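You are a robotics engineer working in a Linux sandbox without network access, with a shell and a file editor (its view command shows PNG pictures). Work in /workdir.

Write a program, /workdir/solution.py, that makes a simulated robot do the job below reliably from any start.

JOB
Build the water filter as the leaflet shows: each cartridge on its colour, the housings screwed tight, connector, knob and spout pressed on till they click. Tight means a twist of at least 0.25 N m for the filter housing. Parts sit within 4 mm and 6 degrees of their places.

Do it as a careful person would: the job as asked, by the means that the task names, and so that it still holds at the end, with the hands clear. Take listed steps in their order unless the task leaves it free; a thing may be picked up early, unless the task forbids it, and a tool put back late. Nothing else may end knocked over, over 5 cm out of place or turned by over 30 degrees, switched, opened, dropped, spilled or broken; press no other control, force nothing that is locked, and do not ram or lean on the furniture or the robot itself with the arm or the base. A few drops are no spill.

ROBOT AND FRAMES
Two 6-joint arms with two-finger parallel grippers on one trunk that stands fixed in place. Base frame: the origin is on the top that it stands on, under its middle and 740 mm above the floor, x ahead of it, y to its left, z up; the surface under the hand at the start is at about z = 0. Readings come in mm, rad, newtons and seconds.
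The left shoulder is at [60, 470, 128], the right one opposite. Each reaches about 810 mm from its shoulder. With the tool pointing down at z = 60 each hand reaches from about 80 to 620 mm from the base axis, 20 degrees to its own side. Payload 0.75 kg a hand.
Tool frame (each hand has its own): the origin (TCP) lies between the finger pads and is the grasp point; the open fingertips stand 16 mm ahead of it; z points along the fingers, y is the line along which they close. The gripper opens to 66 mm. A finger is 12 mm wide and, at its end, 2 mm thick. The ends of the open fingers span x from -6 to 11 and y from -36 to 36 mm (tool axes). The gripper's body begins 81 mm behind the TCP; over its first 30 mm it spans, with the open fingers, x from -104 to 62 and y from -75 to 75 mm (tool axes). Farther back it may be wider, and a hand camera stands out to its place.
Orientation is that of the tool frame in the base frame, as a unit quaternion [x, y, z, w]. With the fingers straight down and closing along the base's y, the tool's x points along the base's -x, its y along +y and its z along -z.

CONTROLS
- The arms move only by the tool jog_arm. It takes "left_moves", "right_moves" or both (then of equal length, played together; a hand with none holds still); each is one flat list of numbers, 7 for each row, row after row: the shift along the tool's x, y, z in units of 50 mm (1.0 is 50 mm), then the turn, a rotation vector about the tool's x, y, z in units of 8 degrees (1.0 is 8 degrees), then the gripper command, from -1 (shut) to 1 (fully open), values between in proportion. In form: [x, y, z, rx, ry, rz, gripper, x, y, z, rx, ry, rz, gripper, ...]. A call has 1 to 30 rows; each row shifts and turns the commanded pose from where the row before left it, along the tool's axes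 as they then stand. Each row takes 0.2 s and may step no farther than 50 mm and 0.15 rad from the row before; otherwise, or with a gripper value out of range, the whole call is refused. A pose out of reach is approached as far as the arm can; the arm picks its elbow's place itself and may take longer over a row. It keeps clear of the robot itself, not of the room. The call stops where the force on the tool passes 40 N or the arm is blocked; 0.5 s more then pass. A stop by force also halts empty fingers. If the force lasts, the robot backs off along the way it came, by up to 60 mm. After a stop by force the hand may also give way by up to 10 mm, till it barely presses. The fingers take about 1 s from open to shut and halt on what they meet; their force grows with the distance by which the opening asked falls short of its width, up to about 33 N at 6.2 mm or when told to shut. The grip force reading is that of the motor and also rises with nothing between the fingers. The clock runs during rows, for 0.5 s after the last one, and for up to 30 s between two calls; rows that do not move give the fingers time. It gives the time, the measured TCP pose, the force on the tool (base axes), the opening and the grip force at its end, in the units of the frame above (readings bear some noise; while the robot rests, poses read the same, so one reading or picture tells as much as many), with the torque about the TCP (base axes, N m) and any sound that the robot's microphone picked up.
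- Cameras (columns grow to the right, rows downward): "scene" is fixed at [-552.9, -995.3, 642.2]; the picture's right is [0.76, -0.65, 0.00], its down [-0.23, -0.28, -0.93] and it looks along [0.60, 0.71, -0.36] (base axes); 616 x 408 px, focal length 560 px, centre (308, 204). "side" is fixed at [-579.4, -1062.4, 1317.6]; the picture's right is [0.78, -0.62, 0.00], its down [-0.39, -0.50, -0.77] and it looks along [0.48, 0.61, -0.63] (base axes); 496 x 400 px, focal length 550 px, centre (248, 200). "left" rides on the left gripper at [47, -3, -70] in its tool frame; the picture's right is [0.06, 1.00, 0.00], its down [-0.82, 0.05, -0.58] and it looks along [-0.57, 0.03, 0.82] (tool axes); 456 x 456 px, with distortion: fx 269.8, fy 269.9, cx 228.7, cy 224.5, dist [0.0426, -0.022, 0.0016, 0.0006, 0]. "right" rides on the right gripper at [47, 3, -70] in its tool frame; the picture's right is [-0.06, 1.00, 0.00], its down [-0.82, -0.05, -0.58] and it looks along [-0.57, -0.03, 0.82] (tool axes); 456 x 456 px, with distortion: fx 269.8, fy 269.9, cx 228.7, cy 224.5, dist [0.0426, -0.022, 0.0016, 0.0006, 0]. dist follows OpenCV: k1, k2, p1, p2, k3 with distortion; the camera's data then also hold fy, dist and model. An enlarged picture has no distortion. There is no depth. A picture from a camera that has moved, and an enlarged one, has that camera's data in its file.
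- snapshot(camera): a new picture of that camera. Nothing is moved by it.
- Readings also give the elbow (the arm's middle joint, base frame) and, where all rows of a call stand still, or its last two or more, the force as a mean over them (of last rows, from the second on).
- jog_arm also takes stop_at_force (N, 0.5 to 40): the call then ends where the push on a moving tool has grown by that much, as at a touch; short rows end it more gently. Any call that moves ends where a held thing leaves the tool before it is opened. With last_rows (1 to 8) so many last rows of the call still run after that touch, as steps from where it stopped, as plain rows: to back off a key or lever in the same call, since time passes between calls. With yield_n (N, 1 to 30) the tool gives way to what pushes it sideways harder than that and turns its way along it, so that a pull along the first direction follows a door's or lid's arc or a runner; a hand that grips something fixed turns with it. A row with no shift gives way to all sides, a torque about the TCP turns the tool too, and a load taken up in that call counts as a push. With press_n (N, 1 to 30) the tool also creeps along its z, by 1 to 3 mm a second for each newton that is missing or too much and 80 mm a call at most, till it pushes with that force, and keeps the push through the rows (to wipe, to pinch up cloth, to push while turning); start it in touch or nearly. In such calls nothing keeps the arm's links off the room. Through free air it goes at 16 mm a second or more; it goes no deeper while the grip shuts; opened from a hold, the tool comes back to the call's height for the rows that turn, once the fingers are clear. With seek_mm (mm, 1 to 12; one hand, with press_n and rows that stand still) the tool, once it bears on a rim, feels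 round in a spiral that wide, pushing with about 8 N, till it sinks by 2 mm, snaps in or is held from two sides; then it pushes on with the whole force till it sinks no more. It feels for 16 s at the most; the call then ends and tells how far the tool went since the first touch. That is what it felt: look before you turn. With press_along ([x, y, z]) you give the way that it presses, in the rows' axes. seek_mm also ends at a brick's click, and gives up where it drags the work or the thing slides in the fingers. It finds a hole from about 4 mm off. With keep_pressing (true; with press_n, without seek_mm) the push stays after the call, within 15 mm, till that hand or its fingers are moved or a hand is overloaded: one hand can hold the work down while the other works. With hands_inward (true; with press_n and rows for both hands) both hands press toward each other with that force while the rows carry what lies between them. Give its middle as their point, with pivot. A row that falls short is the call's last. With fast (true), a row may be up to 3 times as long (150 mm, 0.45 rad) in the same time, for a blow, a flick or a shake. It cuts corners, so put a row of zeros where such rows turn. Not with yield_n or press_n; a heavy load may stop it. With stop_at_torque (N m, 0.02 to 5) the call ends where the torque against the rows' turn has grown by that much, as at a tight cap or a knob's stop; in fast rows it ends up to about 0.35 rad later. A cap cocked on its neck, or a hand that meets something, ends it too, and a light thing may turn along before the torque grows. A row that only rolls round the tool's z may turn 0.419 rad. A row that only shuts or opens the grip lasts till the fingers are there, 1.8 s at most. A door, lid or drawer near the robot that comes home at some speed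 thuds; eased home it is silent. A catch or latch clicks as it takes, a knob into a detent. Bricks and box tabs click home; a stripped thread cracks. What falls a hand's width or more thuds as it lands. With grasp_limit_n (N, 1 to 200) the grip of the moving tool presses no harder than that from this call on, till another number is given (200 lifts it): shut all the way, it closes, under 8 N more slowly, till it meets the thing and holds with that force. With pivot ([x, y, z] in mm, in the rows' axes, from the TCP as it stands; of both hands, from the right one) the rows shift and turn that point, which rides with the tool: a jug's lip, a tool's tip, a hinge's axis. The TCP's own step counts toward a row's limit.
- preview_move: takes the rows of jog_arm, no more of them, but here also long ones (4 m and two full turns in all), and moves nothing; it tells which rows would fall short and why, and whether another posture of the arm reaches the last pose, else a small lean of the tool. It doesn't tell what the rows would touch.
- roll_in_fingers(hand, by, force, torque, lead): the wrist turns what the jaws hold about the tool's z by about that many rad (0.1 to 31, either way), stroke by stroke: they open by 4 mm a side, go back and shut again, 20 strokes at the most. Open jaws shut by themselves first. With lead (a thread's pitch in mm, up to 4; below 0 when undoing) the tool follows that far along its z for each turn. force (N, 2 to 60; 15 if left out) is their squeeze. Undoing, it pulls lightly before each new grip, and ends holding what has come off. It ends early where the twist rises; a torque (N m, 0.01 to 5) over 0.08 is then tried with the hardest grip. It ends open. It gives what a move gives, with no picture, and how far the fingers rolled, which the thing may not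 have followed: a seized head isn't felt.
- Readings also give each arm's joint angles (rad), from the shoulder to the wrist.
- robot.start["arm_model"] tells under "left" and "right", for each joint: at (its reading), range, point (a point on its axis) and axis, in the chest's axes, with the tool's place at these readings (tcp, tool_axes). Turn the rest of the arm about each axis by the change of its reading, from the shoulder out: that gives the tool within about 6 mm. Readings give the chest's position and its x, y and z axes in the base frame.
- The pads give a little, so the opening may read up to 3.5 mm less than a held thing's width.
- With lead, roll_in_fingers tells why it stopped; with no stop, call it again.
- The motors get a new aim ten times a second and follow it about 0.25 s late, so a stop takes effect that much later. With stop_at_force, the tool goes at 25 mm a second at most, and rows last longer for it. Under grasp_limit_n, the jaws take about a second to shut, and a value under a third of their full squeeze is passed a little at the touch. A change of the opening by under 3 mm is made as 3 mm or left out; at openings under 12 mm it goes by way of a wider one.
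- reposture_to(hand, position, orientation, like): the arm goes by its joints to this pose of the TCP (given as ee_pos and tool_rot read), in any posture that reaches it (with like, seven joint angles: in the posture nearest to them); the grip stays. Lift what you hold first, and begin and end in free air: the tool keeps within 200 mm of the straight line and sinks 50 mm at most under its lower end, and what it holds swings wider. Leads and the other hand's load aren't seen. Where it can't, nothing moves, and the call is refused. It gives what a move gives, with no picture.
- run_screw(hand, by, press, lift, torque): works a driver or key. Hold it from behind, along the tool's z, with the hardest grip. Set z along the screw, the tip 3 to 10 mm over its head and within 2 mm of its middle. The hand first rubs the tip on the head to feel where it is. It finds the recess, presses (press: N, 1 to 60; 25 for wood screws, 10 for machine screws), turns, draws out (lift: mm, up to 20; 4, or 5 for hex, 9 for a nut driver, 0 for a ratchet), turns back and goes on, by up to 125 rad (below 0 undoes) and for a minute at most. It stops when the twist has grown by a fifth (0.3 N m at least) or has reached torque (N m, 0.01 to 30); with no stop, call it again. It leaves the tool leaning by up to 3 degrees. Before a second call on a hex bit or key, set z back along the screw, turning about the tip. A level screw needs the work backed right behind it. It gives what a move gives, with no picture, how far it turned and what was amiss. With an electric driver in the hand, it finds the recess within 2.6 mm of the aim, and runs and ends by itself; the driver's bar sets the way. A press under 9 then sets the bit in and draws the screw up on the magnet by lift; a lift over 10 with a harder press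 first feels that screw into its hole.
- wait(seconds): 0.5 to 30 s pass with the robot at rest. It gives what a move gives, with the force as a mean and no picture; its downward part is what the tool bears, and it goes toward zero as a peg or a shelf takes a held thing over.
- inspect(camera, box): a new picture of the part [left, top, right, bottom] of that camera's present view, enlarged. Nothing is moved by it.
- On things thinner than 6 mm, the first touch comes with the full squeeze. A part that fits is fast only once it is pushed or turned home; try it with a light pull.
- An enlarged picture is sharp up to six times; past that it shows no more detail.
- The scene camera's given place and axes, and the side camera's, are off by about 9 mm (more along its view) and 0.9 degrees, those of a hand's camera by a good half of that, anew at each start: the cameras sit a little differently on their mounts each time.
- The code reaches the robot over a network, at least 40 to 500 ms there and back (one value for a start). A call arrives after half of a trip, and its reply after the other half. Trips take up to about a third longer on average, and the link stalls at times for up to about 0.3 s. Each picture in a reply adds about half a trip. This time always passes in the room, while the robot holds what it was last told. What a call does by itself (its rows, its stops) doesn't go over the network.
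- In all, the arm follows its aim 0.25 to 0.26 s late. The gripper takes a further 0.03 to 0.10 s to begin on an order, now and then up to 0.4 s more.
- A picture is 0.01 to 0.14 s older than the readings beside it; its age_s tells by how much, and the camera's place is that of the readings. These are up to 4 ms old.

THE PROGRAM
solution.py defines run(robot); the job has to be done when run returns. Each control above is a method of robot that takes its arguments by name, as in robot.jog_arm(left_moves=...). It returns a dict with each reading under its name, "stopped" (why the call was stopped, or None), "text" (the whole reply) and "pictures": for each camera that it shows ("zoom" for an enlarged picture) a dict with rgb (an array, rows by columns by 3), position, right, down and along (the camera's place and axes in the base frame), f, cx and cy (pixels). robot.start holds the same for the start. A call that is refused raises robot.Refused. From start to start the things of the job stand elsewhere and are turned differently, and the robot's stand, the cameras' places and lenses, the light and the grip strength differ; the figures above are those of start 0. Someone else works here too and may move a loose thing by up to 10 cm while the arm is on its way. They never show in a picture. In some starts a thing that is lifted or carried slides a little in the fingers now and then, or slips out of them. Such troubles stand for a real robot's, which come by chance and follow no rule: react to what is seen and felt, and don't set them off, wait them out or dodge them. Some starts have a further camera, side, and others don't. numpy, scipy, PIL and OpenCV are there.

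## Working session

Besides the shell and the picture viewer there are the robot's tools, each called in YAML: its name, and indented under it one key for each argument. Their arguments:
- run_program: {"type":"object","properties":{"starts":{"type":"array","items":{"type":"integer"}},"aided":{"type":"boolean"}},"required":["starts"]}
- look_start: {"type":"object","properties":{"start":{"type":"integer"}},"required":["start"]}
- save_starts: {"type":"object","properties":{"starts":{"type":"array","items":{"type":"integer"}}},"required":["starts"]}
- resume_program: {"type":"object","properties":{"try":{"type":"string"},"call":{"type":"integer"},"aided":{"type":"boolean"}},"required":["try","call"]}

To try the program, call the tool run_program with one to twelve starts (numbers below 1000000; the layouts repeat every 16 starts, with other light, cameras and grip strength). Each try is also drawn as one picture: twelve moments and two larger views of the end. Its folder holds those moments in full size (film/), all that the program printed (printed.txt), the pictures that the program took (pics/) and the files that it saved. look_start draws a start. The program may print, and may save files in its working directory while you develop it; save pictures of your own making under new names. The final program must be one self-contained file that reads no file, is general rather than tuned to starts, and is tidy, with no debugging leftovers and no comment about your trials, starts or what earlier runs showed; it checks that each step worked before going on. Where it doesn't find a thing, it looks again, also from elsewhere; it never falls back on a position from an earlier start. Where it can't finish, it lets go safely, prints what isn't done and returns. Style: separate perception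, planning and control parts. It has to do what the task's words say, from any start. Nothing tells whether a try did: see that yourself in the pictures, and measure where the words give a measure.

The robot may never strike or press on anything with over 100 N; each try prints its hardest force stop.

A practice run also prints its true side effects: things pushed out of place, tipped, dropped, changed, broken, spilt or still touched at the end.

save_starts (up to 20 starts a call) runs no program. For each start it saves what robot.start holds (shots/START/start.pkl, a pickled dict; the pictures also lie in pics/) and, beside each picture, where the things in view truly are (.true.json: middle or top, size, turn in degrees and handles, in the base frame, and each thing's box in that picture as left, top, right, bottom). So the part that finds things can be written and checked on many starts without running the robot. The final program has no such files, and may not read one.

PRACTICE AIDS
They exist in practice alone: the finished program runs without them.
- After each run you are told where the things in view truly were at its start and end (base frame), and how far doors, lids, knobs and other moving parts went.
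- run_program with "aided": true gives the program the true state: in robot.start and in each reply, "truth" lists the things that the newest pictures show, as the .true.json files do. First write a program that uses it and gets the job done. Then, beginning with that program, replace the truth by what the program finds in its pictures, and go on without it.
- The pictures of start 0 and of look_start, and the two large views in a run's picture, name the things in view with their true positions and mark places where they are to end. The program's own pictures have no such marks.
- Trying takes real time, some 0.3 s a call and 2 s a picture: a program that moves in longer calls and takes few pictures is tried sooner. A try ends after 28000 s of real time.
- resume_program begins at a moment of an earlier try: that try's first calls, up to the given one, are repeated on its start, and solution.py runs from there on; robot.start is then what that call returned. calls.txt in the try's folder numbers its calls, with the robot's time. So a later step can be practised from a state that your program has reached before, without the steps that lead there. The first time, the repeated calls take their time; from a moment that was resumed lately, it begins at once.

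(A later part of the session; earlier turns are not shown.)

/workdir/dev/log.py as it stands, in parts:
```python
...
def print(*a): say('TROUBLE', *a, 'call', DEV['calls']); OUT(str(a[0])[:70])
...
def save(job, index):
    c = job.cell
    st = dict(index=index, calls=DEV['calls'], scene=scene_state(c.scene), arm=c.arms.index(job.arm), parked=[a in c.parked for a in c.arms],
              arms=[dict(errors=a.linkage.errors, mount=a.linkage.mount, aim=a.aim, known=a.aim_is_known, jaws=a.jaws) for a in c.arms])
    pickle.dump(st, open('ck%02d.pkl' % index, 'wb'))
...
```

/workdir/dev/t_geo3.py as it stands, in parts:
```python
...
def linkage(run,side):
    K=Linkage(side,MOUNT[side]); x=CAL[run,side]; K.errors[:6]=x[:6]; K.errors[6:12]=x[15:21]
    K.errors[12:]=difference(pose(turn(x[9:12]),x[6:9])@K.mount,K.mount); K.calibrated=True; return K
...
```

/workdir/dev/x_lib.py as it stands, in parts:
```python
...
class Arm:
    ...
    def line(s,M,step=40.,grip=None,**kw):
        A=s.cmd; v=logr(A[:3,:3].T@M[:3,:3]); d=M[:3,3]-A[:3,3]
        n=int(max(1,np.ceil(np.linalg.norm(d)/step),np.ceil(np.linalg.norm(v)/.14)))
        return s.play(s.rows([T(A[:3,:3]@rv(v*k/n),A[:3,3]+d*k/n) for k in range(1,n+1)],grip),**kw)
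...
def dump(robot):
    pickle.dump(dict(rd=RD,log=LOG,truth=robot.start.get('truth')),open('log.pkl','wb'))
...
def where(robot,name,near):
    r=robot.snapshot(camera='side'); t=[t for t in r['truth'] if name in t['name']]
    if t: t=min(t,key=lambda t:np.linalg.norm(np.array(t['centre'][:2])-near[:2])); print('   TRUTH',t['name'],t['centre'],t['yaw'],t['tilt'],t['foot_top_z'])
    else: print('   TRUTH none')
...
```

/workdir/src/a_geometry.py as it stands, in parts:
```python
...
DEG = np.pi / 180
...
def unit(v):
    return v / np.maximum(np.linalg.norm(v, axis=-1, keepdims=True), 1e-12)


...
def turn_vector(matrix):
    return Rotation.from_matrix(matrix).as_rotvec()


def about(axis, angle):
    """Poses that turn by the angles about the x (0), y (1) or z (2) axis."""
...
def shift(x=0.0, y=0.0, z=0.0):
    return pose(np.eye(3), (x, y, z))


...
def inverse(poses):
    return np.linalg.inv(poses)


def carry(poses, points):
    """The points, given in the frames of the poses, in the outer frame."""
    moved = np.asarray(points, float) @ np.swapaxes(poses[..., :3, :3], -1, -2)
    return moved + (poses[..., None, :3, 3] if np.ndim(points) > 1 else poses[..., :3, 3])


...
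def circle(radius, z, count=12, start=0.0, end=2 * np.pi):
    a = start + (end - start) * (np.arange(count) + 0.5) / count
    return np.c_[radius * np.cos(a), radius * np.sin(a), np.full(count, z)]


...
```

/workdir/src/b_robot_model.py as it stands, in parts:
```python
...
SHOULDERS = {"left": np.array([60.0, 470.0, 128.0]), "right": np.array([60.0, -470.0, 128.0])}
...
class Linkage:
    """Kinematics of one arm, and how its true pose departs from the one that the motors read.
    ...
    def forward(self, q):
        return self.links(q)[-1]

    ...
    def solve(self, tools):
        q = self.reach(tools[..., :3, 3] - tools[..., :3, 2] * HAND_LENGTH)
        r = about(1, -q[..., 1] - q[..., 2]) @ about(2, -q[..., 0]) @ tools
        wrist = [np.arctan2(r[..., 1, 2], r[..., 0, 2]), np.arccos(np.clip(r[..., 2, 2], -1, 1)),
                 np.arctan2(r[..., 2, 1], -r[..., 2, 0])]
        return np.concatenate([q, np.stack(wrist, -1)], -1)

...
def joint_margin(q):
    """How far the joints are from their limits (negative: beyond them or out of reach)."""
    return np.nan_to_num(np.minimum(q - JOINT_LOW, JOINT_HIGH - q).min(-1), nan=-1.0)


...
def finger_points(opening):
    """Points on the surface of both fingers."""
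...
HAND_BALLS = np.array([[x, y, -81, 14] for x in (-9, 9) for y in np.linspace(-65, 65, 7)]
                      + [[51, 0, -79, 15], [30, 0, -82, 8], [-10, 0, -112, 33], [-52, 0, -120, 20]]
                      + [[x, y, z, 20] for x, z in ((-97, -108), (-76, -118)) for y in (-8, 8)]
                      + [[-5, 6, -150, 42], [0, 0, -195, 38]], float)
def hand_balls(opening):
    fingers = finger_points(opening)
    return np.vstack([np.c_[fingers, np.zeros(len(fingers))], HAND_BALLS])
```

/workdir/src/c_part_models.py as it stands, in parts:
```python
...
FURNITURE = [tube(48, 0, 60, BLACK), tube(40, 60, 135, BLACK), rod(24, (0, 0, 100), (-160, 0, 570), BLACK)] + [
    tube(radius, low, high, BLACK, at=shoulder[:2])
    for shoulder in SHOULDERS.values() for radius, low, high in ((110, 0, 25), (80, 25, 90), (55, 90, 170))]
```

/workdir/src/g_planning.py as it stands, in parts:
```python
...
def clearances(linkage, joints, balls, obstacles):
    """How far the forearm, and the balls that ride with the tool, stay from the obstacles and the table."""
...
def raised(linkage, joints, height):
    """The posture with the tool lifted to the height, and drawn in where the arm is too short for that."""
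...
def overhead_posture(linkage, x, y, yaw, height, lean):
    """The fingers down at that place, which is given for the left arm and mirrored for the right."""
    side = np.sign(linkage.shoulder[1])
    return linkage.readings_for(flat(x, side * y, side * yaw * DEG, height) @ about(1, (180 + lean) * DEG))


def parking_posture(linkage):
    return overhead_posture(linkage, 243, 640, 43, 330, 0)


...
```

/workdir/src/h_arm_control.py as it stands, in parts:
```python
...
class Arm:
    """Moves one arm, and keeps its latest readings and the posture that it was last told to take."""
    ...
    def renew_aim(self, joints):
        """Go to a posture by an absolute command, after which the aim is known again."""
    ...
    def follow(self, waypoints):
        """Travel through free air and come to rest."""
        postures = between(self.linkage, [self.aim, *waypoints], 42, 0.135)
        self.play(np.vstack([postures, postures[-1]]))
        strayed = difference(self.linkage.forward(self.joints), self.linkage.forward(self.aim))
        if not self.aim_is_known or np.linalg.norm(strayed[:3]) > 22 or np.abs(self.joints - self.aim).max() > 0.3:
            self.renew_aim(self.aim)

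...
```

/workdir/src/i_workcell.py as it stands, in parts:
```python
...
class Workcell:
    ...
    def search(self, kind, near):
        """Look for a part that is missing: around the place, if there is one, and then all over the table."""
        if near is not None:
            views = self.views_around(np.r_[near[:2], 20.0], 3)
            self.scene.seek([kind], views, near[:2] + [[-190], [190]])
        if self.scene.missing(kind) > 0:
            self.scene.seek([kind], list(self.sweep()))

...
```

```bash
cd /workdir; sed -n 63,106p runs/039_start43/trace.txt | cut -c1-200; sed -n 151,186p runs/039_start43/trace.txt | cut -c1-160 | tail -25; ls runs/039_start43; sed -n 130,158p runs/039_start43/calls.txt | cut -c1-250
```

```text
!  plan sealing ring at [235. 418.] L slope 90 cost 6.4   
  > pick 122
  > approach 122
   track #36 True 0.75/0.53/103 0.00/0.00/0 0.76/0.53/104 d[-1.9  0.6  0.1] r[ 0.  0. -0.] at [233.1 418.8  16.1] TRUE [230. 421.  17.] y-94 t0 z[14.0, 19.0]
      125 adv16.0 left69.3 off1.4 tw0.6 push-10(4) lag0.4 lat1 w23.0
      126 adv16.0 left53.5 off0.8 tw0.3 push-0(3) lag0.6 lat1 w23.0
      127 adv8.5 left44.7 off0.3 tw0.3 push0(4) lag0.3 lat1 w23.0
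      128 adv3.7 left41.0 off0.9 tw0.3 push0(4) lag0.3 lat0 w23.0
      129 adv1.6 left38.9 off1.0 tw0.1 push0(4) lag-0.2 lat1 w23.0
      130 adv1.5 left37.8 off0.2 tw0.2 push0(4) lag0.2 lat1 w23.0
   track #37 True 0.92/0.60/212 d[ 0.1 -0.1  0.1] r[-0.  -0.1  0. ] at [233.2 418.6  16.2] TRUE [230. 421.  17.] y-94 t0 z[14.0, 19.0]
      132 adv7.0 left30.2 off0.3 tw0.3 push-0(4) lag-0.3 lat1 w23.0
      133 adv7.0 left24.1 off0.6 tw0.3 push-1(3) lag0.6 lat1 w23.0
      134 adv7.0 left19.6 off0.9 tw0.3 push-1(3) lag3.1 lat2 w23.0
      135 adv7.0 left18.6 off0.7 tw0.4 push-1(3) lag9.1 lat1 w23.0
      136 adv7.0 left18.5 off0.7 tw0.4 push-1(3) lag16.0 lat1 w23.0
      137 adv7.0 left18.4 off0.7 tw0.4 push-1(3) lag22.9 lat0 w23.0
      138 adv7.0 left18.3 off0.7 tw0.4 push-1(3) lag29.8 lat1 w23.0
      139 adv7.0 left18.2 off0.8 tw0.4 push-0(3) lag36.7 lat1 w23.0
      140 adv7.0 left18.1 off0.7 tw0.4 push-1(3) lag43.6 lat1 w23.0
      141 adv7.0 left17.9 off0.8 tw0.4 push-1(2) lag50.4 lat0 w23.0
      142 adv7.0 left17.9 off0.9 tw0.4 push-2(1) lag57.4 lat0 w23.0
      143 adv7.0 left17.8 off1.0 tw0.4 push-1(3) lag64.3 lat0 w23.0
      144 adv7.0 left17.6 off0.7 tw0.4 push-1(3) lag71.1 lat1 w23.0
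      145 adv7.0 left17.5 off0.8 tw0.4 push-1(3) lag78.0 lat1 w23.0
      146 adv7.0 left17.4 off0.9 tw0.4 push-1(3) lag84.9 lat0 w23.0
      147 adv7.0 left17.4 off0.9 tw0.4 push-1(3) lag91.9 lat1 w23.0
      148 adv7.0 left17.2 off0.8 tw0.4 push-1(3) lag98.7 lat1 w23.0
      149 adv7.0 left17.1 off0.9 tw0.4 push-2(2) lag105.6 lat1 w22.9
      150 adv7.0 left17.1 off0.9 tw0.4 push-2(2) lag112.6 lat1 w22.9
      151 adv7.0 left17.0 off1.0 tw0.4 push-2(2) lag119.5 lat0 w22.9
      152 adv7.0 left17.0 off1.0 tw0.4 push-1(3) lag126.5 lat1 w22.9
      153 adv7.0 left16.9 off1.0 tw0.4 push-1(3) lag133.4 lat1 w22.9
      154 adv7.0 left15.9 off0.3 tw0.4 push-1(3) lag139.4 lat1 w23.0
      155 adv7.0 left13.8 off0.6 tw0.2 push-1(3) lag144.3 lat2 w22.9
      156 adv7.0 left12.2 off0.5 tw0.3 push-1(3) lag149.7 lat1 w23.0
      156 adv6.7 left12.2 off0.5 tw0.3 push-1(3) lag149.7 lat1 w23.0
! TROUBLE sealing ring: the arm is at the end of its reach call 156
  > recover 156
      158 adv7.0 left41.1 off0.9 tw0.3 push-6(8) lag-146.9 lat9 w28.6
      159 adv10.1 left32.5 off3.6 tw0.9 push-10(4) lag-145.4 lat5 w29.4
      160 adv17.0 left16.6 off3.3 tw1.3 push0(4) lag-144.2 lat1 w30.0
      161 adv16.6 left1.2 off1.0 tw0.4 push-1(4) lag-143.0 lat0 w30.0
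!  plan sealing ring at [233. 419.] L slope 90 cost 6.6   
      214 adv7.0 left31.5 off0.9 tw0.1 push-0(3) lag1.0 lat1 w22.9
      215 adv7.0 left25.1 off0.5 tw0.2 push0(3) lag1.6 lat0 w22.9
      216 adv7.0 left17.3 off0.7 tw0.4 push-0(3) lag0.8 lat1 w22.9
      217 adv7.0 left10.6 off0.4 tw0.5 push-0(3) lag1.1 lat0 w22.9
      218 adv5.8 left9.2 off0.1 tw0.2 push-0(2) lag5.5 lat1 w22.9
      219 adv5.1 left8.8 off0.4 tw0.2 push1(3) lag10.2 lat1 w22.9
      220 adv4.9 left8.7 off0.6 tw0.2 push-1(2) lag15.0 lat2 w22.9
      221 adv4.8 left8.5 off0.7 tw0.2 push0(3) lag19.6 lat0 w22.9
      222 adv4.7 left4.8 off0.4 tw0.2 push0(3) lag20.6 lat1 w22.9
      223 adv2.7 left3.9 off0.7 tw0.2 push1(4) lag22.3 lat1 w22.9
      224 adv2.2 left3.7 off0.6 tw0.2 push-0(3) lag24.3 lat1 w22.9
      225 adv2.1 left3.6 off0.5 tw0.2 push-1(2) lag26.2 lat0 w22.9
      226 adv2.0 left3.5 off0.3 tw0.2 push0(3) lag28.1 lat1 w22.9
      227 adv1.9 left3.4 off0.2 tw0.2 push1(4) lag30.0 lat1 w22.9
      228 adv1.9 left3.4 off0.3 tw0.2 push1(3) lag31.9 lat1 w22.9
      229 adv1.9 left1.5 off0.6 tw0.2 push1(4) lag31.9 lat0 w22.9
      230 adv1.5 left1.4 off0.4 tw0.2 push-0(2) lag33.3 lat1 w22.9
      231 adv1.5 left1.1 off0.2 tw0.2 push-1(2) lag34.5 lat1 w22.9
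      232 adv1.5 left0.6 off0.1 tw0.3 push-1(2) lag35.4 lat2 w22.9
      234 adv7.0 left41.9 off4.1 tw1.0 push-10(4) lag-31.4 lat1 w4.5
      235 adv9.5 left33.0 off0.5 tw0.3 push-9(5) lag-30.8 lat1 w4.5
      236 adv16.6 left16.2 off1.1 tw0.3 push-1(4) lag-31.0 lat0 w4.5
      237 adv16.2 left-0.3 off1.3 tw0.2 push-0(4) lag-31.3 lat1 w4.4
!   picked w4.4 grip 33.0
  > insert 237
calls.txt
ck00.pkl
ck01.pkl
ck02.pkl
ck03.pkl
ck04.pkl
ck05.pkl
ck06.pkl
ck07.pkl
ck08.pkl
ck09.pkl
ck10.pkl
ck11.pkl
ck12.pkl
film
film.png
pics
printed.txt
solution.py
trace.txt
views.pkl
130 236.5 s jog_arm
131 236.6 s inspect
132 237.4 s jog_arm
133 238.2 s jog_arm
134 239.0 s jog_arm
135 239.8 s jog_arm
136 240.6 s jog_arm
137 241.4 s jog_arm
138 242.1 s jog_arm
139 242.9 s jog_arm
140 243.7 s jog_arm
141 244.5 s jog_arm
142 245.3 s jog_arm
143 246.1 s jog_arm
144 246.8 s jog_arm
145 247.6 s jog_arm
146 248.4 s jog_arm
147 249.2 s jog_arm
148 249.9 s jog_arm
149 250.7 s jog_arm
150 251.5 s jog_arm
151 252.3 s jog_arm
152 253.1 s jog_arm
153 253.9 s jog_arm
154 254.6 s jog_arm
155 255.4 s jog_arm
156 256.2 s jog_arm
157 257.2 s jog_arm
158 258.0 s jog_arm
```

```bash
cd /workdir; cp solution.py /tmp/sol039.py; cat > solution.py <<'E'
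def run(robot):
    r = robot.preview_move(left_moves=[0,0,0.2,0,0,0,0]*4)
    print({k:v for k,v in r.items() if k!='pictures'})
    r = robot.jog_arm(left_moves=[0,0,0.14,0,0,0,-0.3])
    print(r['text'][:900]); print(list(r.keys()), r['stopped'])
E
```

```text
(no output)
```

resume_program:
  try: "039_start43"
  call: 135

```text
start 43: the program ran to its end; ended at 241 s after 2 calls; force stops 0; side effects: none; picture: runs/040_start43/film.png
truly, at the start (base frame, mm): filter base middle [372.0, 157.0, 29.0], turned 80.0 degrees; sealing ring middle [231.0, 420.0, 17.0], turned -94.0 degrees; sediment cartridge middle [524.0, 461.0, 48.0], turned -3.0 degrees; sealing ring middle [321.0, 414.0, 17.0], turned -94.0 degrees; carbon cartridge middle [243.0, 506.0, 48.0], turned -24.0 degrees; sealing ring middle [411.0, 407.0, 17.0], turned -94.0 degrees; mineral cartridge middle [171.0, 609.0, 48.0], turned -3.0 degrees; filter housing middle [207.0, -228.0, 28.0], turned -13.0 degrees; filter housing middle [209.0, -90.0, 28.0], turned 122.0 degrees; filter housing middle [332.0, -118.0, 28.0], turned 147.0 degrees; hose connector middle [137.0, -266.0, 10.0], turned -141.0 degrees; flow knob middle [177.0, 118.0, 11.0], turned 31.0 degrees; filter spout middle [404.0, -296.0, 85.0], turned -33.0 degrees; ribbed board middle [321.0, 414.0, 7.0], turned -94.0 degrees; spout holder middle [378.0, -263.0, 13.0], turned -93.0 degrees; filter leaflet middle [605.0, 143.0, 133.0], turned -90.0 degrees
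truly, at the end (base frame, mm): filter base middle [372.0, 157.0, 29.0], turned 80.0 degrees; sealing ring middle [230.0, 421.0, 17.0], turned -94.0 degrees; sediment cartridge middle [524.0, 461.0, 48.0], turned -3.0 degrees; sealing ring middle [319.0, 414.0, 17.0], turned -94.0 degrees; carbon cartridge middle [243.0, 506.0, 48.0], turned -24.0 degrees; sealing ring middle [369.0, 138.0, 37.0], turned 122.0 degrees; mineral cartridge middle [171.0, 609.0, 48.0], turned -3.0 degrees; filter housing middle [207.0, -228.0, 28.0], turned -13.0 degrees; filter housing middle [209.0, -90.0, 28.0], turned 122.0 degrees; filter housing middle [332.0, -118.0, 28.0], turned 147.0 degrees; hose connector middle [137.0, -266.0, 10.0], turned -141.0 degrees; flow knob middle [177.0, 118.0, 11.0], turned 31.0 degrees; filter spout middle [404.0, -296.0, 85.0], turned -33.0 degrees; ribbed board middle [319.0, 414.0, 7.0], turned -94.0 degrees; blue cross handle middle [265.0, -505.0, 14.0], turned -30.0 degrees; valve shroud middle [370.0, -495.0, 14.0], turned -90.0 degrees
{'stopped': None, 'text': "left hand would fall short: row 1, 2, 3, 4 (row 1: the arm would meet the robot's body; short by 10.0 mm and 0.0 rad; no clear posture reaches the last pose from here; it does with the tool turned by [0.0, 0.262, 0.0] rad about the base axes)", 'left hand would fall short': "row 1, 2, 3, 4 (row 1: the arm would meet the robot's body; short by 10.0 mm and 0.0 rad; no clear posture reaches the last pose from here; it does with the tool turned by [0.0, 0.262, 0.0] rad about the base axes)"}
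t: 240.6
left_ee_pos: [204.4, 419.6, 45.7]
left_tool_rot: [0.709, 0.705, 0.012, -0.015]
left_wrist_force: [0.4, -0.6, 2.7]
left_wrist_torque: [0.03, 0.24, 0.04]
left_gripper_width: 23.0
left_gripper_force: 0.1
left_joint angles: [0.382, -0.483, 0.0, 2.681, -0.044, 0.962, -1.169]
left_elbow: [-20.1, 502.1, 420.9]
left hand out of reach, approached as far as the arm can: row 1 (row 1: the arm would meet the robot's body; short by 7.0 mm and 0.0 rad)
right_ee_pos: [243.6, -636.8, 324.0]
right_tool_rot: [0.376, 0.926, 0.016, -0.007]
right_wrist_force: [-0.3, -0.2, -0.3]
right_wrist_torque: [-0.02, 0.03, 0.02]
right_gripper_width: 66.0
right_gripper_force: 0.1
right_joint angles: [-0.757, -0.302, 0.0, 1.564, 0.026, 1.908, 0.021]
right_elbow: [36.1, -448.1, 432.0]
left joints allow a turn about the tool's z of: [0.349, 0.0]
chest position: [-0.1, 0.0, 128.0]
chest axes: [[1.0, 0.0, 0.0], [0.0,
['stopped', 'text', 't', 'left_ee_pos', 'left_tool_rot', 'left_wrist_force', 'left_wrist_torque', 'left_gripper_width', 'left_gripper_force', 'left_joint angles', 'left_elbow', 'left hand out of reach, approached as far as the arm can', 'right_ee_pos', 'right_tool_rot', 'right_wrist_force', 'right_wrist_torque', 'right_gripper_width', 'right_gripper_force', 'right_joint angles', 'right_elbow', "left joints allow a turn about the tool's z of", 'chest position', 'chest axes', 'pictures'] None
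```

```bash
cd /workdir; cat > /tmp/probe.py <<'E'

import pickle, re, time
def run(robot):
    rng = np.random.default_rng(int(robot.start['left_ee_pos'][0]*10))
    arms = [Arm(robot, s) for s in SHOULDERS]
    for a in arms: a.linkage.errors[:] = 0
    for a in arms: a.follow([parking_posture(a.linkage)])
    out = []; t0 = time.time()
    balls = hand_balls(40)
    for a in arms:
        L = a.linkage; sg = np.sign(L.shoulder[1])
        home = overhead_posture(L, 330, 300, 0, 260, 0); a.follow([home]); a.renew_aim(home)
        n = 0
        while n < 330 and time.time()-t0 < 1500:
            mode = rng.choice(3, p=[.6,.25,.15])
            c = [L.shoulder[:2], np.zeros(2), np.array([rng.uniform(0,80), sg*rng.uniform(100,380)])][mode]
            ang = rng.uniform(-130, 130)*DEG; r = rng.uniform(150, 330)
            p = np.r_[c + r*np.array([np.cos(ang), np.sin(ang)]), rng.uniform(15, 230 if rng.random()<.4 else 70)]
            slope = rng.choice([90, 90, 75, 60, 45, 30, 15, 0])
            T = shift(*p) @ about(2, rng.uniform(0, 2*np.pi)) @ about(1, (90+slope)*DEG) @ about(2, rng.choice([0, np.pi]))
            d = unit(np.r_[c - p[:2], 0] + rng.normal(0, 40, 3)*[1,1,0])
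            path = np.array([shift(*(d*s)) @ T for s in np.arange(0, 20)*8.0])
            q = L.solve(path); ok = joint_margin(q) > 0.05
            if not ok[:8].all(): continue
            m = ok.argmin() if not ok.all() else len(ok); q = q[:m]
            if np.abs(np.diff(q, axis=0)).max() > .3: continue
            gap, floor = clearances(L, q, balls, FURNITURE)
            if gap[0] < 55 or floor.min() < 0: continue
            if mode < 2 and gap.min() > 20: continue
            up = raised(L, q[0], 260)
            way = np.vstack([np.linspace(a.aim, up, 8)[1:], np.linspace(up, q[0], 4)[1:], q[1:]])
            poses = L.forward(np.vstack([a.aim, way])); steps = inverse(poses[:-1]) @ poses[1:]
            rows = np.c_[steps[:, :3, 3]/50, turn_vector(steps[:, :3, :3])/(8*DEG), np.zeros(len(steps))].round(6)
            try: rep = robot.preview_move(**{a.side+'_moves': rows.ravel().tolist()})
            except robot.Refused as e: continue
            out.append((a.side, mode, way, rep['text'])); n += 1
        a.follow([parking_posture(L)])
    pickle.dump(out, open('probe.pkl', 'wb')); print(len(out), time.time()-t0)
E
dev/build.sh /tmp/probe.py; cat dev/build.sh
```

```text
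#!/bin/bash
# build.sh [extra files]: solution.py from the sources, with optional practice code appended
cd /workdir; cat src/*.py "$@" > solution.py
```

run_program:
  starts: [0]
  aided: true

```text
start 0: the program ran to its end; ended at 53 s after 12 calls; force stops 0; side effects: none; picture: runs/041_start0/film.png
truly, at the start (base frame, mm): filter base middle [147.0, 206.0, 29.0], turned 28.0 degrees; sealing ring middle [269.0, 399.0, 17.0], turned -91.0 degrees; sediment cartridge middle [238.0, 536.0, 48.0], turned 106.0 degrees; sealing ring middle [359.0, 397.0, 17.0], turned -91.0 degrees; carbon cartridge middle [190.0, 375.0, 48.0], turned -101.0 degrees; sealing ring middle [449.0, 395.0, 17.0], turned -91.0 degrees; mineral cartridge middle [499.0, 523.0, 48.0], turned 85.0 degrees; filter housing middle [141.0, -276.0, 28.0], turned 56.0 degrees; filter housing middle [233.0, 10.0, 28.0], turned 174.0 degrees; filter housing middle [308.0, -140.0, 28.0], turned 174.0 degrees; hose connector middle [466.0, 70.0, 10.0], turned 80.0 degrees; flow knob middle [130.0, -153.0, 11.0], turned -31.0 degrees; filter spout middle [430.0, -269.0, 85.0], turned -19.0 degrees; valve shroud middle [370.0, -495.0, 14.0], turned -90.0 degrees; valve shroud middle [370.0, -400.0, 14.0], turned -90.0 degrees; blue cross handle middle [265.0, -505.0, 14.0], turned -30.0 degrees
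truly, at the end (base frame, mm): filter base middle [147.0, 206.0, 29.0], turned 28.0 degrees; sealing ring middle [269.0, 399.0, 17.0], turned -91.0 degrees; sediment cartridge middle [238.0, 536.0, 48.0], turned 106.0 degrees; sealing ring middle [359.0, 397.0, 17.0], turned -91.0 degrees; carbon cartridge middle [190.0, 375.0, 48.0], turned -101.0 degrees; sealing ring middle [449.0, 395.0, 17.0], turned -91.0 degrees; mineral cartridge middle [499.0, 523.0, 48.0], turned 85.0 degrees; filter housing middle [141.0, -276.0, 28.0], turned 56.0 degrees; filter housing middle [233.0, 10.0, 28.0], turned 174.0 degrees; filter housing middle [308.0, -140.0, 28.0], turned 174.0 degrees; hose connector middle [466.0, 70.0, 10.0], turned 80.0 degrees; flow knob middle [130.0, -153.0, 11.0], turned -31.0 degrees; filter spout middle [430.0, -269.0, 85.0], turned -19.0 degrees; blue cross handle middle [265.0, -505.0, 14.0], turned -30.0 degrees; valve shroud middle [370.0, -495.0, 14.0], turned -90.0 degrees; red cross handle middle [265.0, -405.0, 14.0], turned -70.0 degrees
0 1512.6821670532227
```

```bash
cd /workdir; python3 - <<'E'
s=open('/tmp/probe.py').read()
s=s.replace("except robot.Refused as e: continue","except robot.Refused as e:\n                bad += 1\n                if bad < 3: print(e)\n                if bad > 30 and not out: return\n                continue").replace("out = []; t0","bad = 0; out = []; t0").replace("< 1500","< 500")
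open('/tmp/probe.py','w').write(s)
E
cd dev; cat > a_tmp.py <<'E'
exec(open('/workdir/dev/common.py').read())
L=Linkage('left',np.eye(4)); L.errors[:]=0
rng=np.random.default_rng(0); balls=hand_balls(40); import collections; C=collections.Counter(); sg=1
for _ in range(600):
            mode = rng.choice(3, p=[.6,.25,.15])
            c = [L.shoulder[:2], np.zeros(2), np.array([rng.uniform(0,80), sg*rng.uniform(100,380)])][mode]
            ang = rng.uniform(-130, 130)*DEG; r = rng.uniform(150, 330)
            p = np.r_[c + r*np.array([np.cos(ang), np.sin(ang)]), rng.uniform(15, 230 if rng.random()<.4 else 70)]
            slope = rng.choice([90, 90, 75, 60, 45, 30, 15, 0])
            T = shift(*p) @ about(2, rng.uniform(0, 2*np.pi)) @ about(1, (90+slope)*DEG) @ about(2, rng.choice([0, np.pi]))
            d = unit(np.r_[c - p[:2], 0] + rng.normal(0, 40, 3)*[1,1,0])
            path = np.array([shift(*(d*s)) @ T for s in np.arange(0, 20)*8.0])
            q = L.solve(path); ok = joint_margin(q) > 0.05
            if not ok[:8].all(): C['ik']+=1; continue
            m = ok.argmin() if not ok.all() else len(ok); q = q[:m]
            if np.abs(np.diff(q, axis=0)).max() > .3: C['sw']+=1; continue
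            gap, floor = clearances(L, q, balls, FURNITURE)
            if gap[0] < 55 or floor.min() < 0: C['gap',gap[0]<55]+=1; continue
            C['ok']+=1
print(C)
E
python3 a_tmp.py
```

```text
Counter({('gap', np.True_): 373, 'ik': 227})
```

```bash
cd /workdir; sed -i 's/gap\[0\] < 55/gap[0] < 42/' /tmp/probe.py dev/a_tmp.py; (cd dev; python3 a_tmp.py); dev/build.sh /tmp/probe.py
```

```text
Counter({'ok': 251, 'ik': 227, ('gap', np.True_): 122})
```

run_program:
  starts: [0]
  aided: true

```text
start 0: the program ran to its end; ended at 217 s after 672 calls; force stops 0; side effects: none; picture: runs/042_start0/film.png
truly, at the start (base frame, mm): filter base middle [147.0, 206.0, 29.0], turned 28.0 degrees; sealing ring middle [269.0, 399.0, 17.0], turned -91.0 degrees; sediment cartridge middle [238.0, 536.0, 48.0], turned 106.0 degrees; sealing ring middle [359.0, 397.0, 17.0], turned -91.0 degrees; carbon cartridge middle [190.0, 375.0, 48.0], turned -101.0 degrees; sealing ring middle [449.0, 395.0, 17.0], turned -91.0 degrees; mineral cartridge middle [499.0, 523.0, 48.0], turned 85.0 degrees; filter housing middle [141.0, -276.0, 28.0], turned 56.0 degrees; filter housing middle [233.0, 10.0, 28.0], turned 174.0 degrees; filter housing middle [308.0, -140.0, 28.0], turned 174.0 degrees; hose connector middle [466.0, 70.0, 10.0], turned 80.0 degrees; flow knob middle [130.0, -153.0, 11.0], turned -31.0 degrees; filter spout middle [430.0, -269.0, 85.0], turned -19.0 degrees; valve shroud middle [370.0, -495.0, 14.0], turned -90.0 degrees; valve shroud middle [370.0, -400.0, 14.0], turned -90.0 degrees; blue cross handle middle [265.0, -505.0, 14.0], turned -30.0 degrees
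truly, at the end (base frame, mm): filter base middle [147.0, 206.0, 29.0], turned 28.0 degrees; sealing ring middle [269.0, 399.0, 17.0], turned -91.0 degrees; sediment cartridge middle [238.0, 536.0, 48.0], turned 106.0 degrees; sealing ring middle [359.0, 397.0, 17.0], turned -91.0 degrees; carbon cartridge middle [190.0, 375.0, 48.0], turned -101.0 degrees; sealing ring middle [449.0, 395.0, 17.0], turned -91.0 degrees; mineral cartridge middle [499.0, 523.0, 48.0], turned 85.0 degrees; filter housing middle [141.0, -276.0, 28.0], turned 56.0 degrees; filter housing middle [233.0, 10.0, 28.0], turned 174.0 degrees; filter housing middle [308.0, -140.0, 28.0], turned 174.0 degrees; hose connector middle [466.0, 70.0, 10.0], turned 80.0 degrees; flow knob middle [130.0, -153.0, 11.0], turned -31.0 degrees; filter spout middle [430.0, -269.0, 85.0], turned -19.0 degrees; blue cross handle middle [265.0, -505.0, 14.0], turned -30.0 degrees; valve shroud middle [370.0, -495.0, 14.0], turned -90.0 degrees; red cross handle middle [265.0, -405.0, 14.0], turned -70.0 degrees
660 175.11850118637085
```

```bash
cd /workdir/dev; cat > a_tmp.py <<'E'
exec(open('/workdir/dev/common.py').read())
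import re, collections
D=pickle.load(open('/workdir/runs/042_start0/probe.pkl','rb'))
K={s:Linkage(s,np.eye(4)) for s in SHOULDERS}
for L in K.values(): L.errors[:]=0
C=collections.Counter(); rows=[]
balls=hand_balls(33)
for side,mode,way,text in D:
    m=re.search(r'\(row (\d+): ([^;]*); short by ([\d.]+) mm',text)
    if not m: C[mode,'free']+=1; rows.append((side,mode,way,None,None)); continue
    k=int(m.group(1))-1; C[mode,m.group(2),k>9]+=1
    rows.append((side,mode,way,k,float(m.group(3))))
for k,v in sorted(C.items(),key=str): print(k,v)
pickle.dump(rows,open('/tmp/probe_rows.pkl','wb'))
for mode in range(3):
    g=[];fr=[]
    for side,mo,way,k,sh in rows:
        if mo!=mode: continue
        L=K[side]
        if k is None: fr.append(clearances(L,way[9:],balls,FURNITURE)[0].min()); continue
        if k<=9: continue
        q=way[k]+(way[k-1]-way[k])*min(sh/8,1)
        g.append(clearances(L,q,balls,FURNITURE)[0])
    print(mode,len(g),np.percentile(g,[0,5,25,50,75,95,100]).round() if g else '', 'free',len(fr),np.percentile(fr,[0,5,25,50]).round() if fr else '')
E
python3 a_tmp.py
```

```text
(0, "the arm would meet the robot's body", False) 1
(0, "the arm would meet the robot's body", True) 377
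(0, 'free') 65
(1, "the arm would meet the robot's body", False) 2
(1, "the arm would meet the robot's body", True) 70
(1, 'free') 33
(2, "the arm would meet the robot's body", False) 1
(2, "the arm would meet the robot's body", True) 16
(2, 'free') 95
0 377 [-33. -10.  12.  23.  31.  40.  43.] free 65 [-28. -12.  -1.   6.]
1 70 [-24. -18. -12.  -8.  -3.  17.  21.] free 33 [-17.  -8.  -3.  10.]
2 16 [-5. -3. 17. 24. 33. 36. 38.] free 95 [-4. 21. 40. 43.]
```

```bash
cd /workdir/dev; cat > a_tmp.py <<'E'
exec(open('/workdir/dev/common.py').read())
rows=pickle.load(open('/tmp/probe_rows.pkl','rb'))
K={s:Linkage(s,np.eye(4)) for s in SHOULDERS}
for L in K.values(): L.errors[:]=0
B=[];F=[]
for side,mo,way,k,sh in rows:
    if k is None: F+= [(side,mo,q) for q in way[9::3]]
    elif k>9: B.append((side,mo,way[k]+(way[k-1]-way[k])*min(sh/8,1)))
pickle.dump((B,F),open('/tmp/BF.pkl','wb'))
S=2
im=np.full((600,1500,3),255,np.uint8)
def dots(pts,o,col):
    for p in pts: cv2.circle(im,(int(o[0]+p[0]*S),int(o[1]-p[1]*S)),1,col,-1)
tips=lambda T: carry(T,finger_points(33))
for side,mo,q in B:
    if mo!=0: continue
    L=K[side]; T=L.forward(q); 
    for pts,col in ((tips(T),(255,0,0)),(carry(T,HAND_BALLS[:14,:3]),(0,160,0)),(carry(T,HAND_BALLS[14:16,:3]),(255,0,255)),(carry(T,HAND_BALLS[18:22,:3]),(0,0,255)),(carry(T,HAND_BALLS[-2:,:3]),(0,0,0))):
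        d=pts-np.r_[L.shoulder[:2],0]; r=np.hypot(d[:,0],d[:,1]); i=r.argmin()
        dots([(r[i],d[i,2])],(10,590),col); dots([(d[i,0],d[i,1]*np.sign(L.shoulder[1]))],(1000,300),col)
for x in range(0,300,50): cv2.line(im,(10+x*S,0),(10+x*S,599),(200,200,200)); cv2.line(im,(0,590-x*S),(600,590-x*S),(200,200,200))
for r in (50,100,150): cv2.circle(im,(1000,300),r*S,(200,200,200))
from PIL import Image; Image.fromarray(im).save('/tmp/m.png')
E
python3 a_tmp.py
```

```text
(no output)
```

View /tmp/m.png

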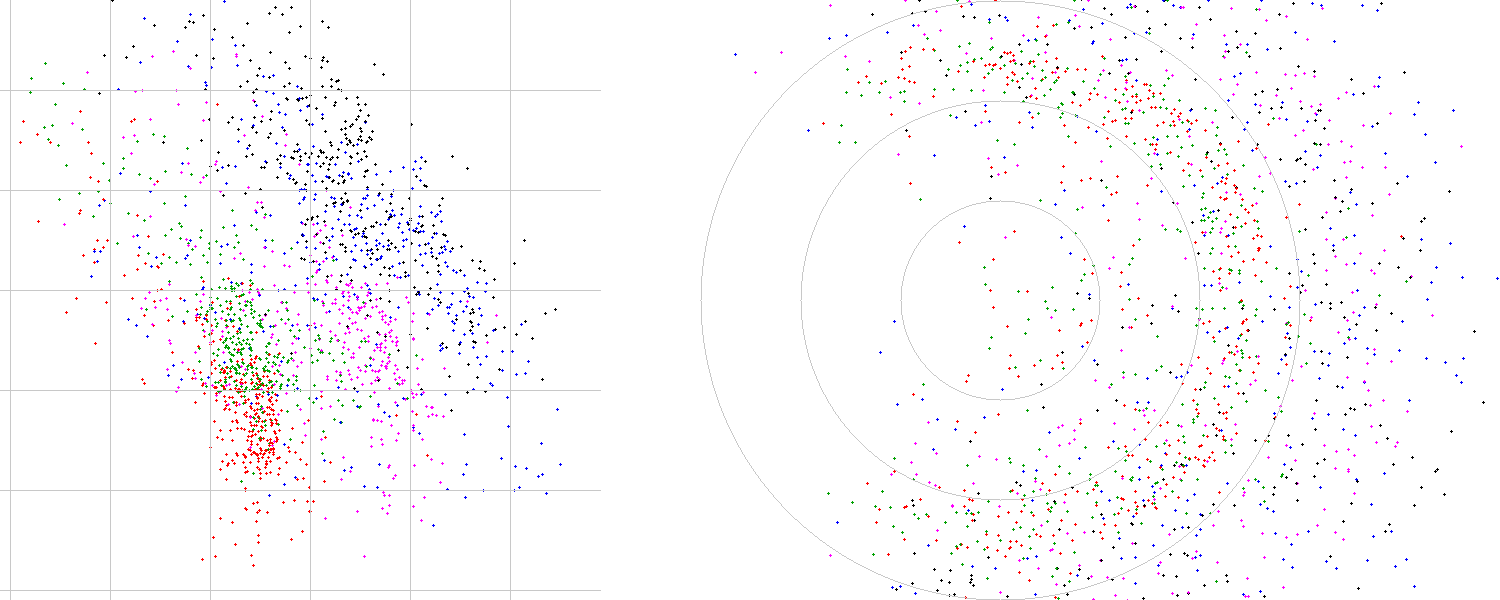

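```bash
cd /workdir/dev; cat > a_tmp.py <<'E'
exec(open('/workdir/dev/common.py').read())
B,F=pickle.load(open('/tmp/BF.pkl','rb'))
K={s:Linkage(s,np.eye(4)) for s in SHOULDERS}
for L in K.values(): L.errors[:]=0
np.set_printoptions(precision=1,suppress=True,linewidth=200)
def tools(S,modes): 
    S=[s for s in S if s[1] in modes]
    return np.array([K[s].forward(q) for s,m,q in S]), np.array([K[s].shoulder*[1,1,0] for s,m,q in S])
for modes in ((0,2),(1,)):
  T,C=tools(B,modes); TF,CF=tools(F,modes)
  if modes==(1,): C*=0; CF*=0
  balls=hand_balls(33); nf=len(balls)-len(HAND_BALLS)
  grp=np.r_[np.zeros(nf,int),[1]*14,2,2,3,4,4,4,4,4,5,6]
  P=carry(T,balls[:,:3])-C[:,None]; PF=carry(TF,balls[:,:3])-CF[:,None]
  def gap(x,P,model):
    R,top,rnd,cx=x[:4]
    r=np.hypot(P[...,0]-cx,P[...,1])-(R-rnd); z=P[...,2]-(top-rnd)
    d=np.hypot(np.maximum(r,0),np.maximum(z,0))+np.minimum(np.maximum(r,z),0)-rnd
    return (d-balls[:,3]-np.r_[0,x[4:10]][grp]*model)
  for model in (0,1):
    best=None
    for s in ([120,150,40,0],[120,110,10,0],[40,200,10,0]):
        f=lambda x: np.r_[gap(x,P,model).min(1),np.minimum(gap(x,PF,model).min(1),0),x[4:]*.01]
        r=least_squares(f,np.r_[s,np.zeros(6)],loss='soft_l1',f_scale=3)
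        if best is None or r.cost<best.cost: best=r
    g=gap(best.x,P,model); print(modes,model,best.x,'res',np.percentile(g.min(1),[0,2,10,50,90,98,100]),'free',np.percentile(gap(best.x,PF,model).min(1),[0,1,5]),np.bincount(grp[g.argmin(1)]))
E
python3 a_tmp.py
```

```text
(0, 2) 0 [ 118.    95.7 -108.2   -0.1    0.     0.     0.     0.     0.     0. ] res [-21.8 -16.1 -10.3   0.5  12.   50.8 154.9] free [-10.7  -4.4   9.6] [241 106  20   3  21   2]
(0, 2) 1 [ 118.   102.5 -601.5    3.6  -10.7  -15.2    5.7   -7.   -16.7   -2.7] res [-24.7 -15.9  -9.8   0.3  10.5  43.9 165.1] free [-9.  -4.5  9.3] [283  74   5  11  19   1]
(1,) 0 [ 3140.1 43680.8 63128.3    -8.9     0.      0.      0.      0.      0.      0. ] res [-18.7 -13.3 -10.1  -0.2  14.2  31.7  37.8] free [ 2.   5.9 11.8] [22 31  5  0  6  2  4]
(1,) 1 [ 46.2 166.2 -60.4  -4.4 -16.  -15.9 -10.6 -32.4 -22.2 -23.2] res [-18.8 -17.6  -9.8   1.2  19.6  29.1  39.1] free [-12.7  -8.2   3.5] [35 22  4  2  4  1  2]
```

```bash
cd /workdir/dev; cat > a_tmp.py <<'E'
exec(open('/workdir/dev/common.py').read())
B,F=pickle.load(open('/tmp/BF.pkl','rb'))
K={s:Linkage(s,np.eye(4)) for s in SHOULDERS}
for L in K.values(): L.errors[:]=0
np.set_printoptions(precision=1,suppress=True,linewidth=200)
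def tools(S,modes): 
    S=[s for s in S if s[1] in modes]
    return np.array([K[s].forward(q) for s,m,q in S]), np.array([K[s].shoulder*[1,1,0] for s,m,q in S]), np.array([q for s,m,q in S])
T,C,Q=tools(B,(0,)); TF,CF,QF=tools(F,(0,2))
rng=np.random.default_rng(0)
def gap(x,T,C):
    R,top,rnd=x[:3]; b=x[3:].reshape(-1,4)
    P=carry(T,b[:,:3])-C[:,None]
    r=np.hypot(P[...,0],P[...,1])-R; z=P[...,2]-top
    return np.hypot(np.maximum(r,0),np.maximum(z,0))+np.minimum(np.maximum(r,z),0)-b[:,3]
for n in (1,2,3,5):
    best=None
    for k in range(8):
        s=np.r_[rng.choice([0,50,80]),rng.uniform(60,130),0,np.c_[rng.normal(0,15,(n,2)),np.linspace(-20,-120,n),np.full(n,60)].ravel()]
        f=lambda x: np.r_[gap(x,T,C).min(1),np.minimum(gap(x,TF,CF).min(1),0),x[2]]
        r=least_squares(f,s,loss='soft_l1',f_scale=2,max_nfev=80)
        if best is None or r.cost<best.cost: best=r
    g=gap(best.x,T,C); print(n,best.x[:2],best.x[3:].reshape(-1,4),'res',np.percentile(g.min(1),[0,2,10,50,90,98,100]),'free',np.percentile(gap(best.x,TF,CF).min(1),[0,1,5]),np.bincount(g.argmin(1)))
E
python3 a_tmp.py
```

```text
1 [-154.9  -77.5] [[ -6.6   0.9 -64.6 372.3]] res [-35.6 -26.1 -16.5   0.3  12.5  29.   44.7] free [-22.4  -4.4  10.5] [377]
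2 [-71.3   6.8] [[ -2.9 -29.7 -56.5 236.4]
 [ -3.   31.  -54.4 235.5]] res [-30.7 -18.  -11.1   0.4  13.7  31.4  72.5] free [-11.7   0.4  14.2] [202 175]
3 [-42.3  14.3] [[  -1.5  -36.   -26.2  188.7]
 [  -2.3   35.6  -36.6  195. ]
 [ -12.     1.1 -132.3  240.4]] res [-37.2 -20.   -9.5   0.3   9.5  20.6  29.8] free [-15.4  -3.3  10.2] [172 148  57]
5 [-17.3  31.7] [[  -3.    34.8  -32.5  163.9]
 [   1.   -36.8   -9.9  149.7]
 [  -2.4   34.5  -72.2  176.3]
 [  -3.3  -33.1  -74.7  179. ]
 [ -76.1    0.2 -149.7  165.1]] res [-27.2 -21.4  -9.4   0.2   8.4  23.2  32.9] free [-14.   -0.4  12.3] [116  93  53 106   9]
```

```bash
cd /workdir/dev; cat > a_tmp.py <<'E'
exec(open('/workdir/dev/common.py').read())
B,F=pickle.load(open('/tmp/BF.pkl','rb'))
rows=pickle.load(open('/tmp/probe_rows.pkl','rb'))
print(np.percentile([r[4] for r in rows if r[3] and r[3]>9],[0,10,25,50,75,90,100]))
K={s:Linkage(s,np.eye(4)) for s in SHOULDERS}
for L in K.values(): L.errors[:]=0
balls=hand_balls(33)
im=np.full((700,1400,3),255,np.uint8); S=2
for s,m,q in B:
    if m==1: continue
    L=K[s]; T=L.forward(q); P=carry(T,balls[:,:3])-L.shoulder*[1,1,0]
    r=np.hypot(P[:,0],P[:,1])-balls[:,3]; ok=P[:,2]-balls[:,3]<100
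    if not ok.any(): continue
    i=np.where(ok,r,1e4).argmin(); p=unit(P[i,:2])*r[i]; z=P[i,2]
    col=(int(np.clip(z*2.2,0,255)),0,int(np.clip(255-z*2.2,0,255)))
    cv2.circle(im,(int((350 if s=='left' else 1050)+p[0]*S),int(350-p[1]*S)),3,col,-1)
for c in (350,1050):
  for r in (50,100,150): cv2.circle(im,(c,350),r*S,(200,200,200))
from PIL import Image; Image.fromarray(im).save('/tmp/m.png')
E
python3 a_tmp.py
```

```text
[ 3.  4.  5.  7.  9. 10. 12.]
```

View /tmp/m.png

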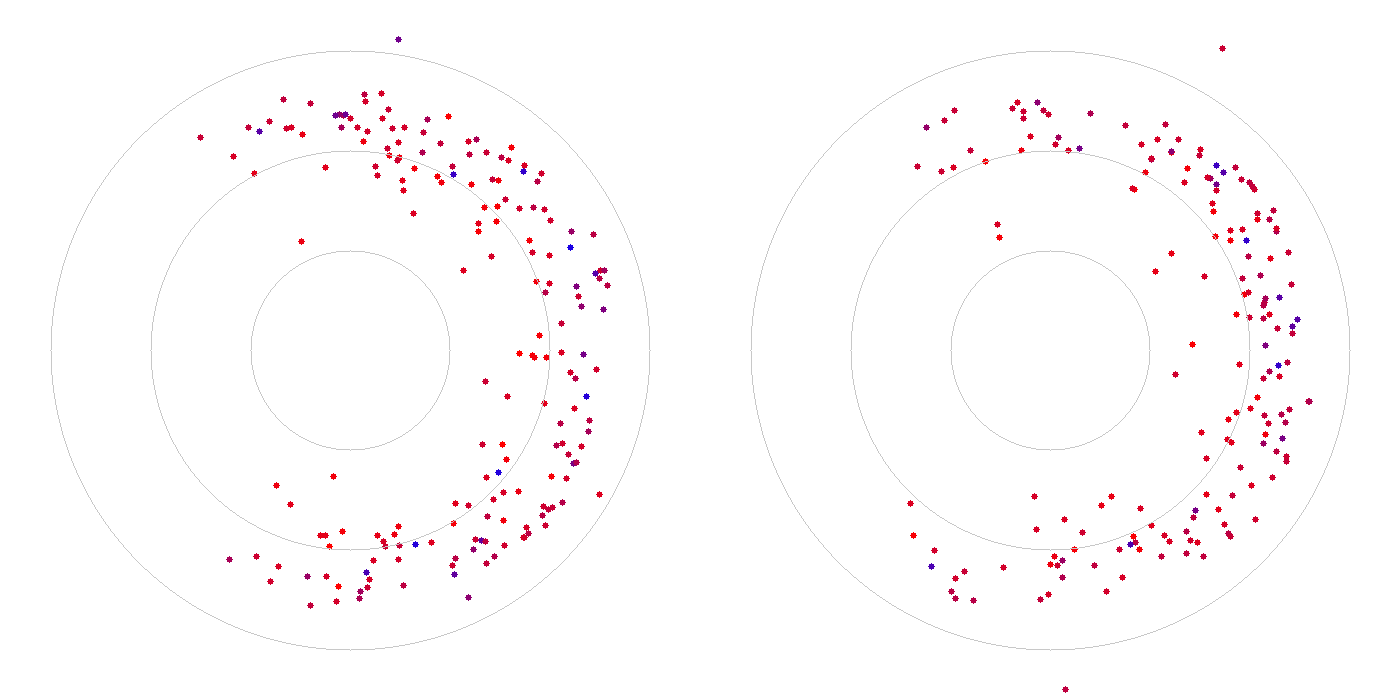

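```bash
cd /workdir/dev; cat > a_tmp.py <<'E'
exec(open('/workdir/dev/common.py').read())
B,F=pickle.load(open('/tmp/BF.pkl','rb'))
K={s:Linkage(s,np.eye(4)) for s in SHOULDERS}
for L in K.values(): L.errors[:]=0
np.set_printoptions(precision=1,suppress=True,linewidth=200)
def tools(S,modes): 
    S=[s for s in S if s[1] in modes]
    return np.array([K[s].forward(q) for s,m,q in S]), np.array([K[s].shoulder*[1,1,0] for s,m,q in S]), np.array([q for s,m,q in S])
T,C,Q=tools(B,(0,)); TF,CF,QF=tools(F,(0,2))
for op in (0,33,66):
  balls=hand_balls(op); nf=len(balls)-len(HAND_BALLS)
  P=carry(T,balls[:,:3])-C[:,None]; PF=carry(TF,balls[:,:3])-CF[:,None]
  def gap(x,P):
    out=[]
    for R,top in (x[1:3],x[3:5]):
        r=np.hypot(P[...,0],P[...,1])-R; z=P[...,2]-top
        out.append(np.hypot(np.maximum(r,0),np.maximum(z,0))+np.minimum(np.maximum(r,z),0))
    return np.minimum(*out)-balls[:,3]-x[0]
  f=lambda x: np.r_[gap(x,P).min(1),np.minimum(gap(x,PF).min(1),0)]
  r=least_squares(f,[20,100,75,40,160],loss='soft_l1',f_scale=2); g=gap(r.x,P).min(1)
  print(op,r.x,'res',np.percentile(g,[0,2,10,50,90,98,100]),'free',np.percentile(gap(r.x,PF).min(1),[0,1,5]))
  if op==66:
    for i in np.argsort(-g)[:14]: print(g[i].round(),Q[i].round(2).tolist(),T[i,:3,3]-C[i],T[i,:3,2])
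E
python3 a_tmp.py
```

```text
0 [-22.2 150.5 112.9  74.4 180.8] res [-32.3 -21.9 -15.4   1.3  13.2  19.9  36.1] free [-16.6  -4.8   5.3]
33 [-108.2  230.   195.1  156.7  263.9] res [-25.8 -16.8 -10.9   0.3   8.8  17.3  30. ] free [-13.7  -1.    7.9]
66 [-67.4 179.8 154.3 119.5 212.1] res [-17.5 -11.6  -6.8   0.3   5.9  18.2  31.4] free [-14.3  -1.    8.4]
31.0 [1.7, -0.83, 2.57, -0.6, 1.92, -0.9] [102.   34.4 181.4] [ 0.6 -0.4 -0.7]
25.0 [-0.56, -0.3, 2.53, 0.59, 2.1, 0.48] [ 83.6  61.2 197.9] [-0.5  0.9 -0.3]
24.0 [0.77, -0.28, 2.51, -0.55, 2.11, -0.44] [ 90.8 -36.4 196.9] [-0.3 -0.9 -0.3]
24.0 [-0.05, -1.16, 2.47, -0.27, 1.85, 1.62] [ 30.1 -52.9 187.3] [-0.  -0.3 -1. ]
22.0 [-1.65, -0.59, 2.85, 1.12, 1.69, -2.34] [175.  -56.2 168.2] [ 0.9  0.3 -0.3]
20.0 [-1.38, 0.09, 2.53, 0.6, 2.02, 0.28] [111.5 -42.8 161.7] [ 0.3  0.9 -0. ]
20.0 [-0.34, -0.63, 2.71, 0.81, 1.76, 0.82] [ 81.3 122.  160.3] [-0.2  0.8 -0.5]
19.0 [1.17, -1.08, 2.48, 0.26, 1.81, 1.35] [-28.2  60.4 179.9] [-0.3  0.  -1. ]
18.0 [1.57, 0.2, 2.44, -0.44, 2.04, -0.21] [ 75.8  78.3 148.9] [ 0.4 -0.9  0. ]
17.0 [1.73, -1.14, 2.74, -0.77, 1.73, 1.77] [132.5  37.3 156.9] [ 0.7 -0.1 -0.7]
15.0 [-0.34, -0.78, 2.47, -0.34, 1.86, -0.71] [ 27.6 -76.7 175.4] [-0.5 -0.2 -0.9]
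14.0 [-0.46, -0.82, 2.47, -0.35, 1.89, 2.39] [ 10.7 -77.4 178.6] [-0.5 -0.1 -0.9]
13.0 [-0.38, -0.16, 2.53, -0.55, 1.98, -0.39] [  15.  -108.5  167. ] [-1.  -0.1 -0.3]
11.0 [0.11, -1.15, 2.9, -0.99, 1.74, 1.89] [  11.4 -164.7  150.6] [-0.2 -0.8 -0.5]
```

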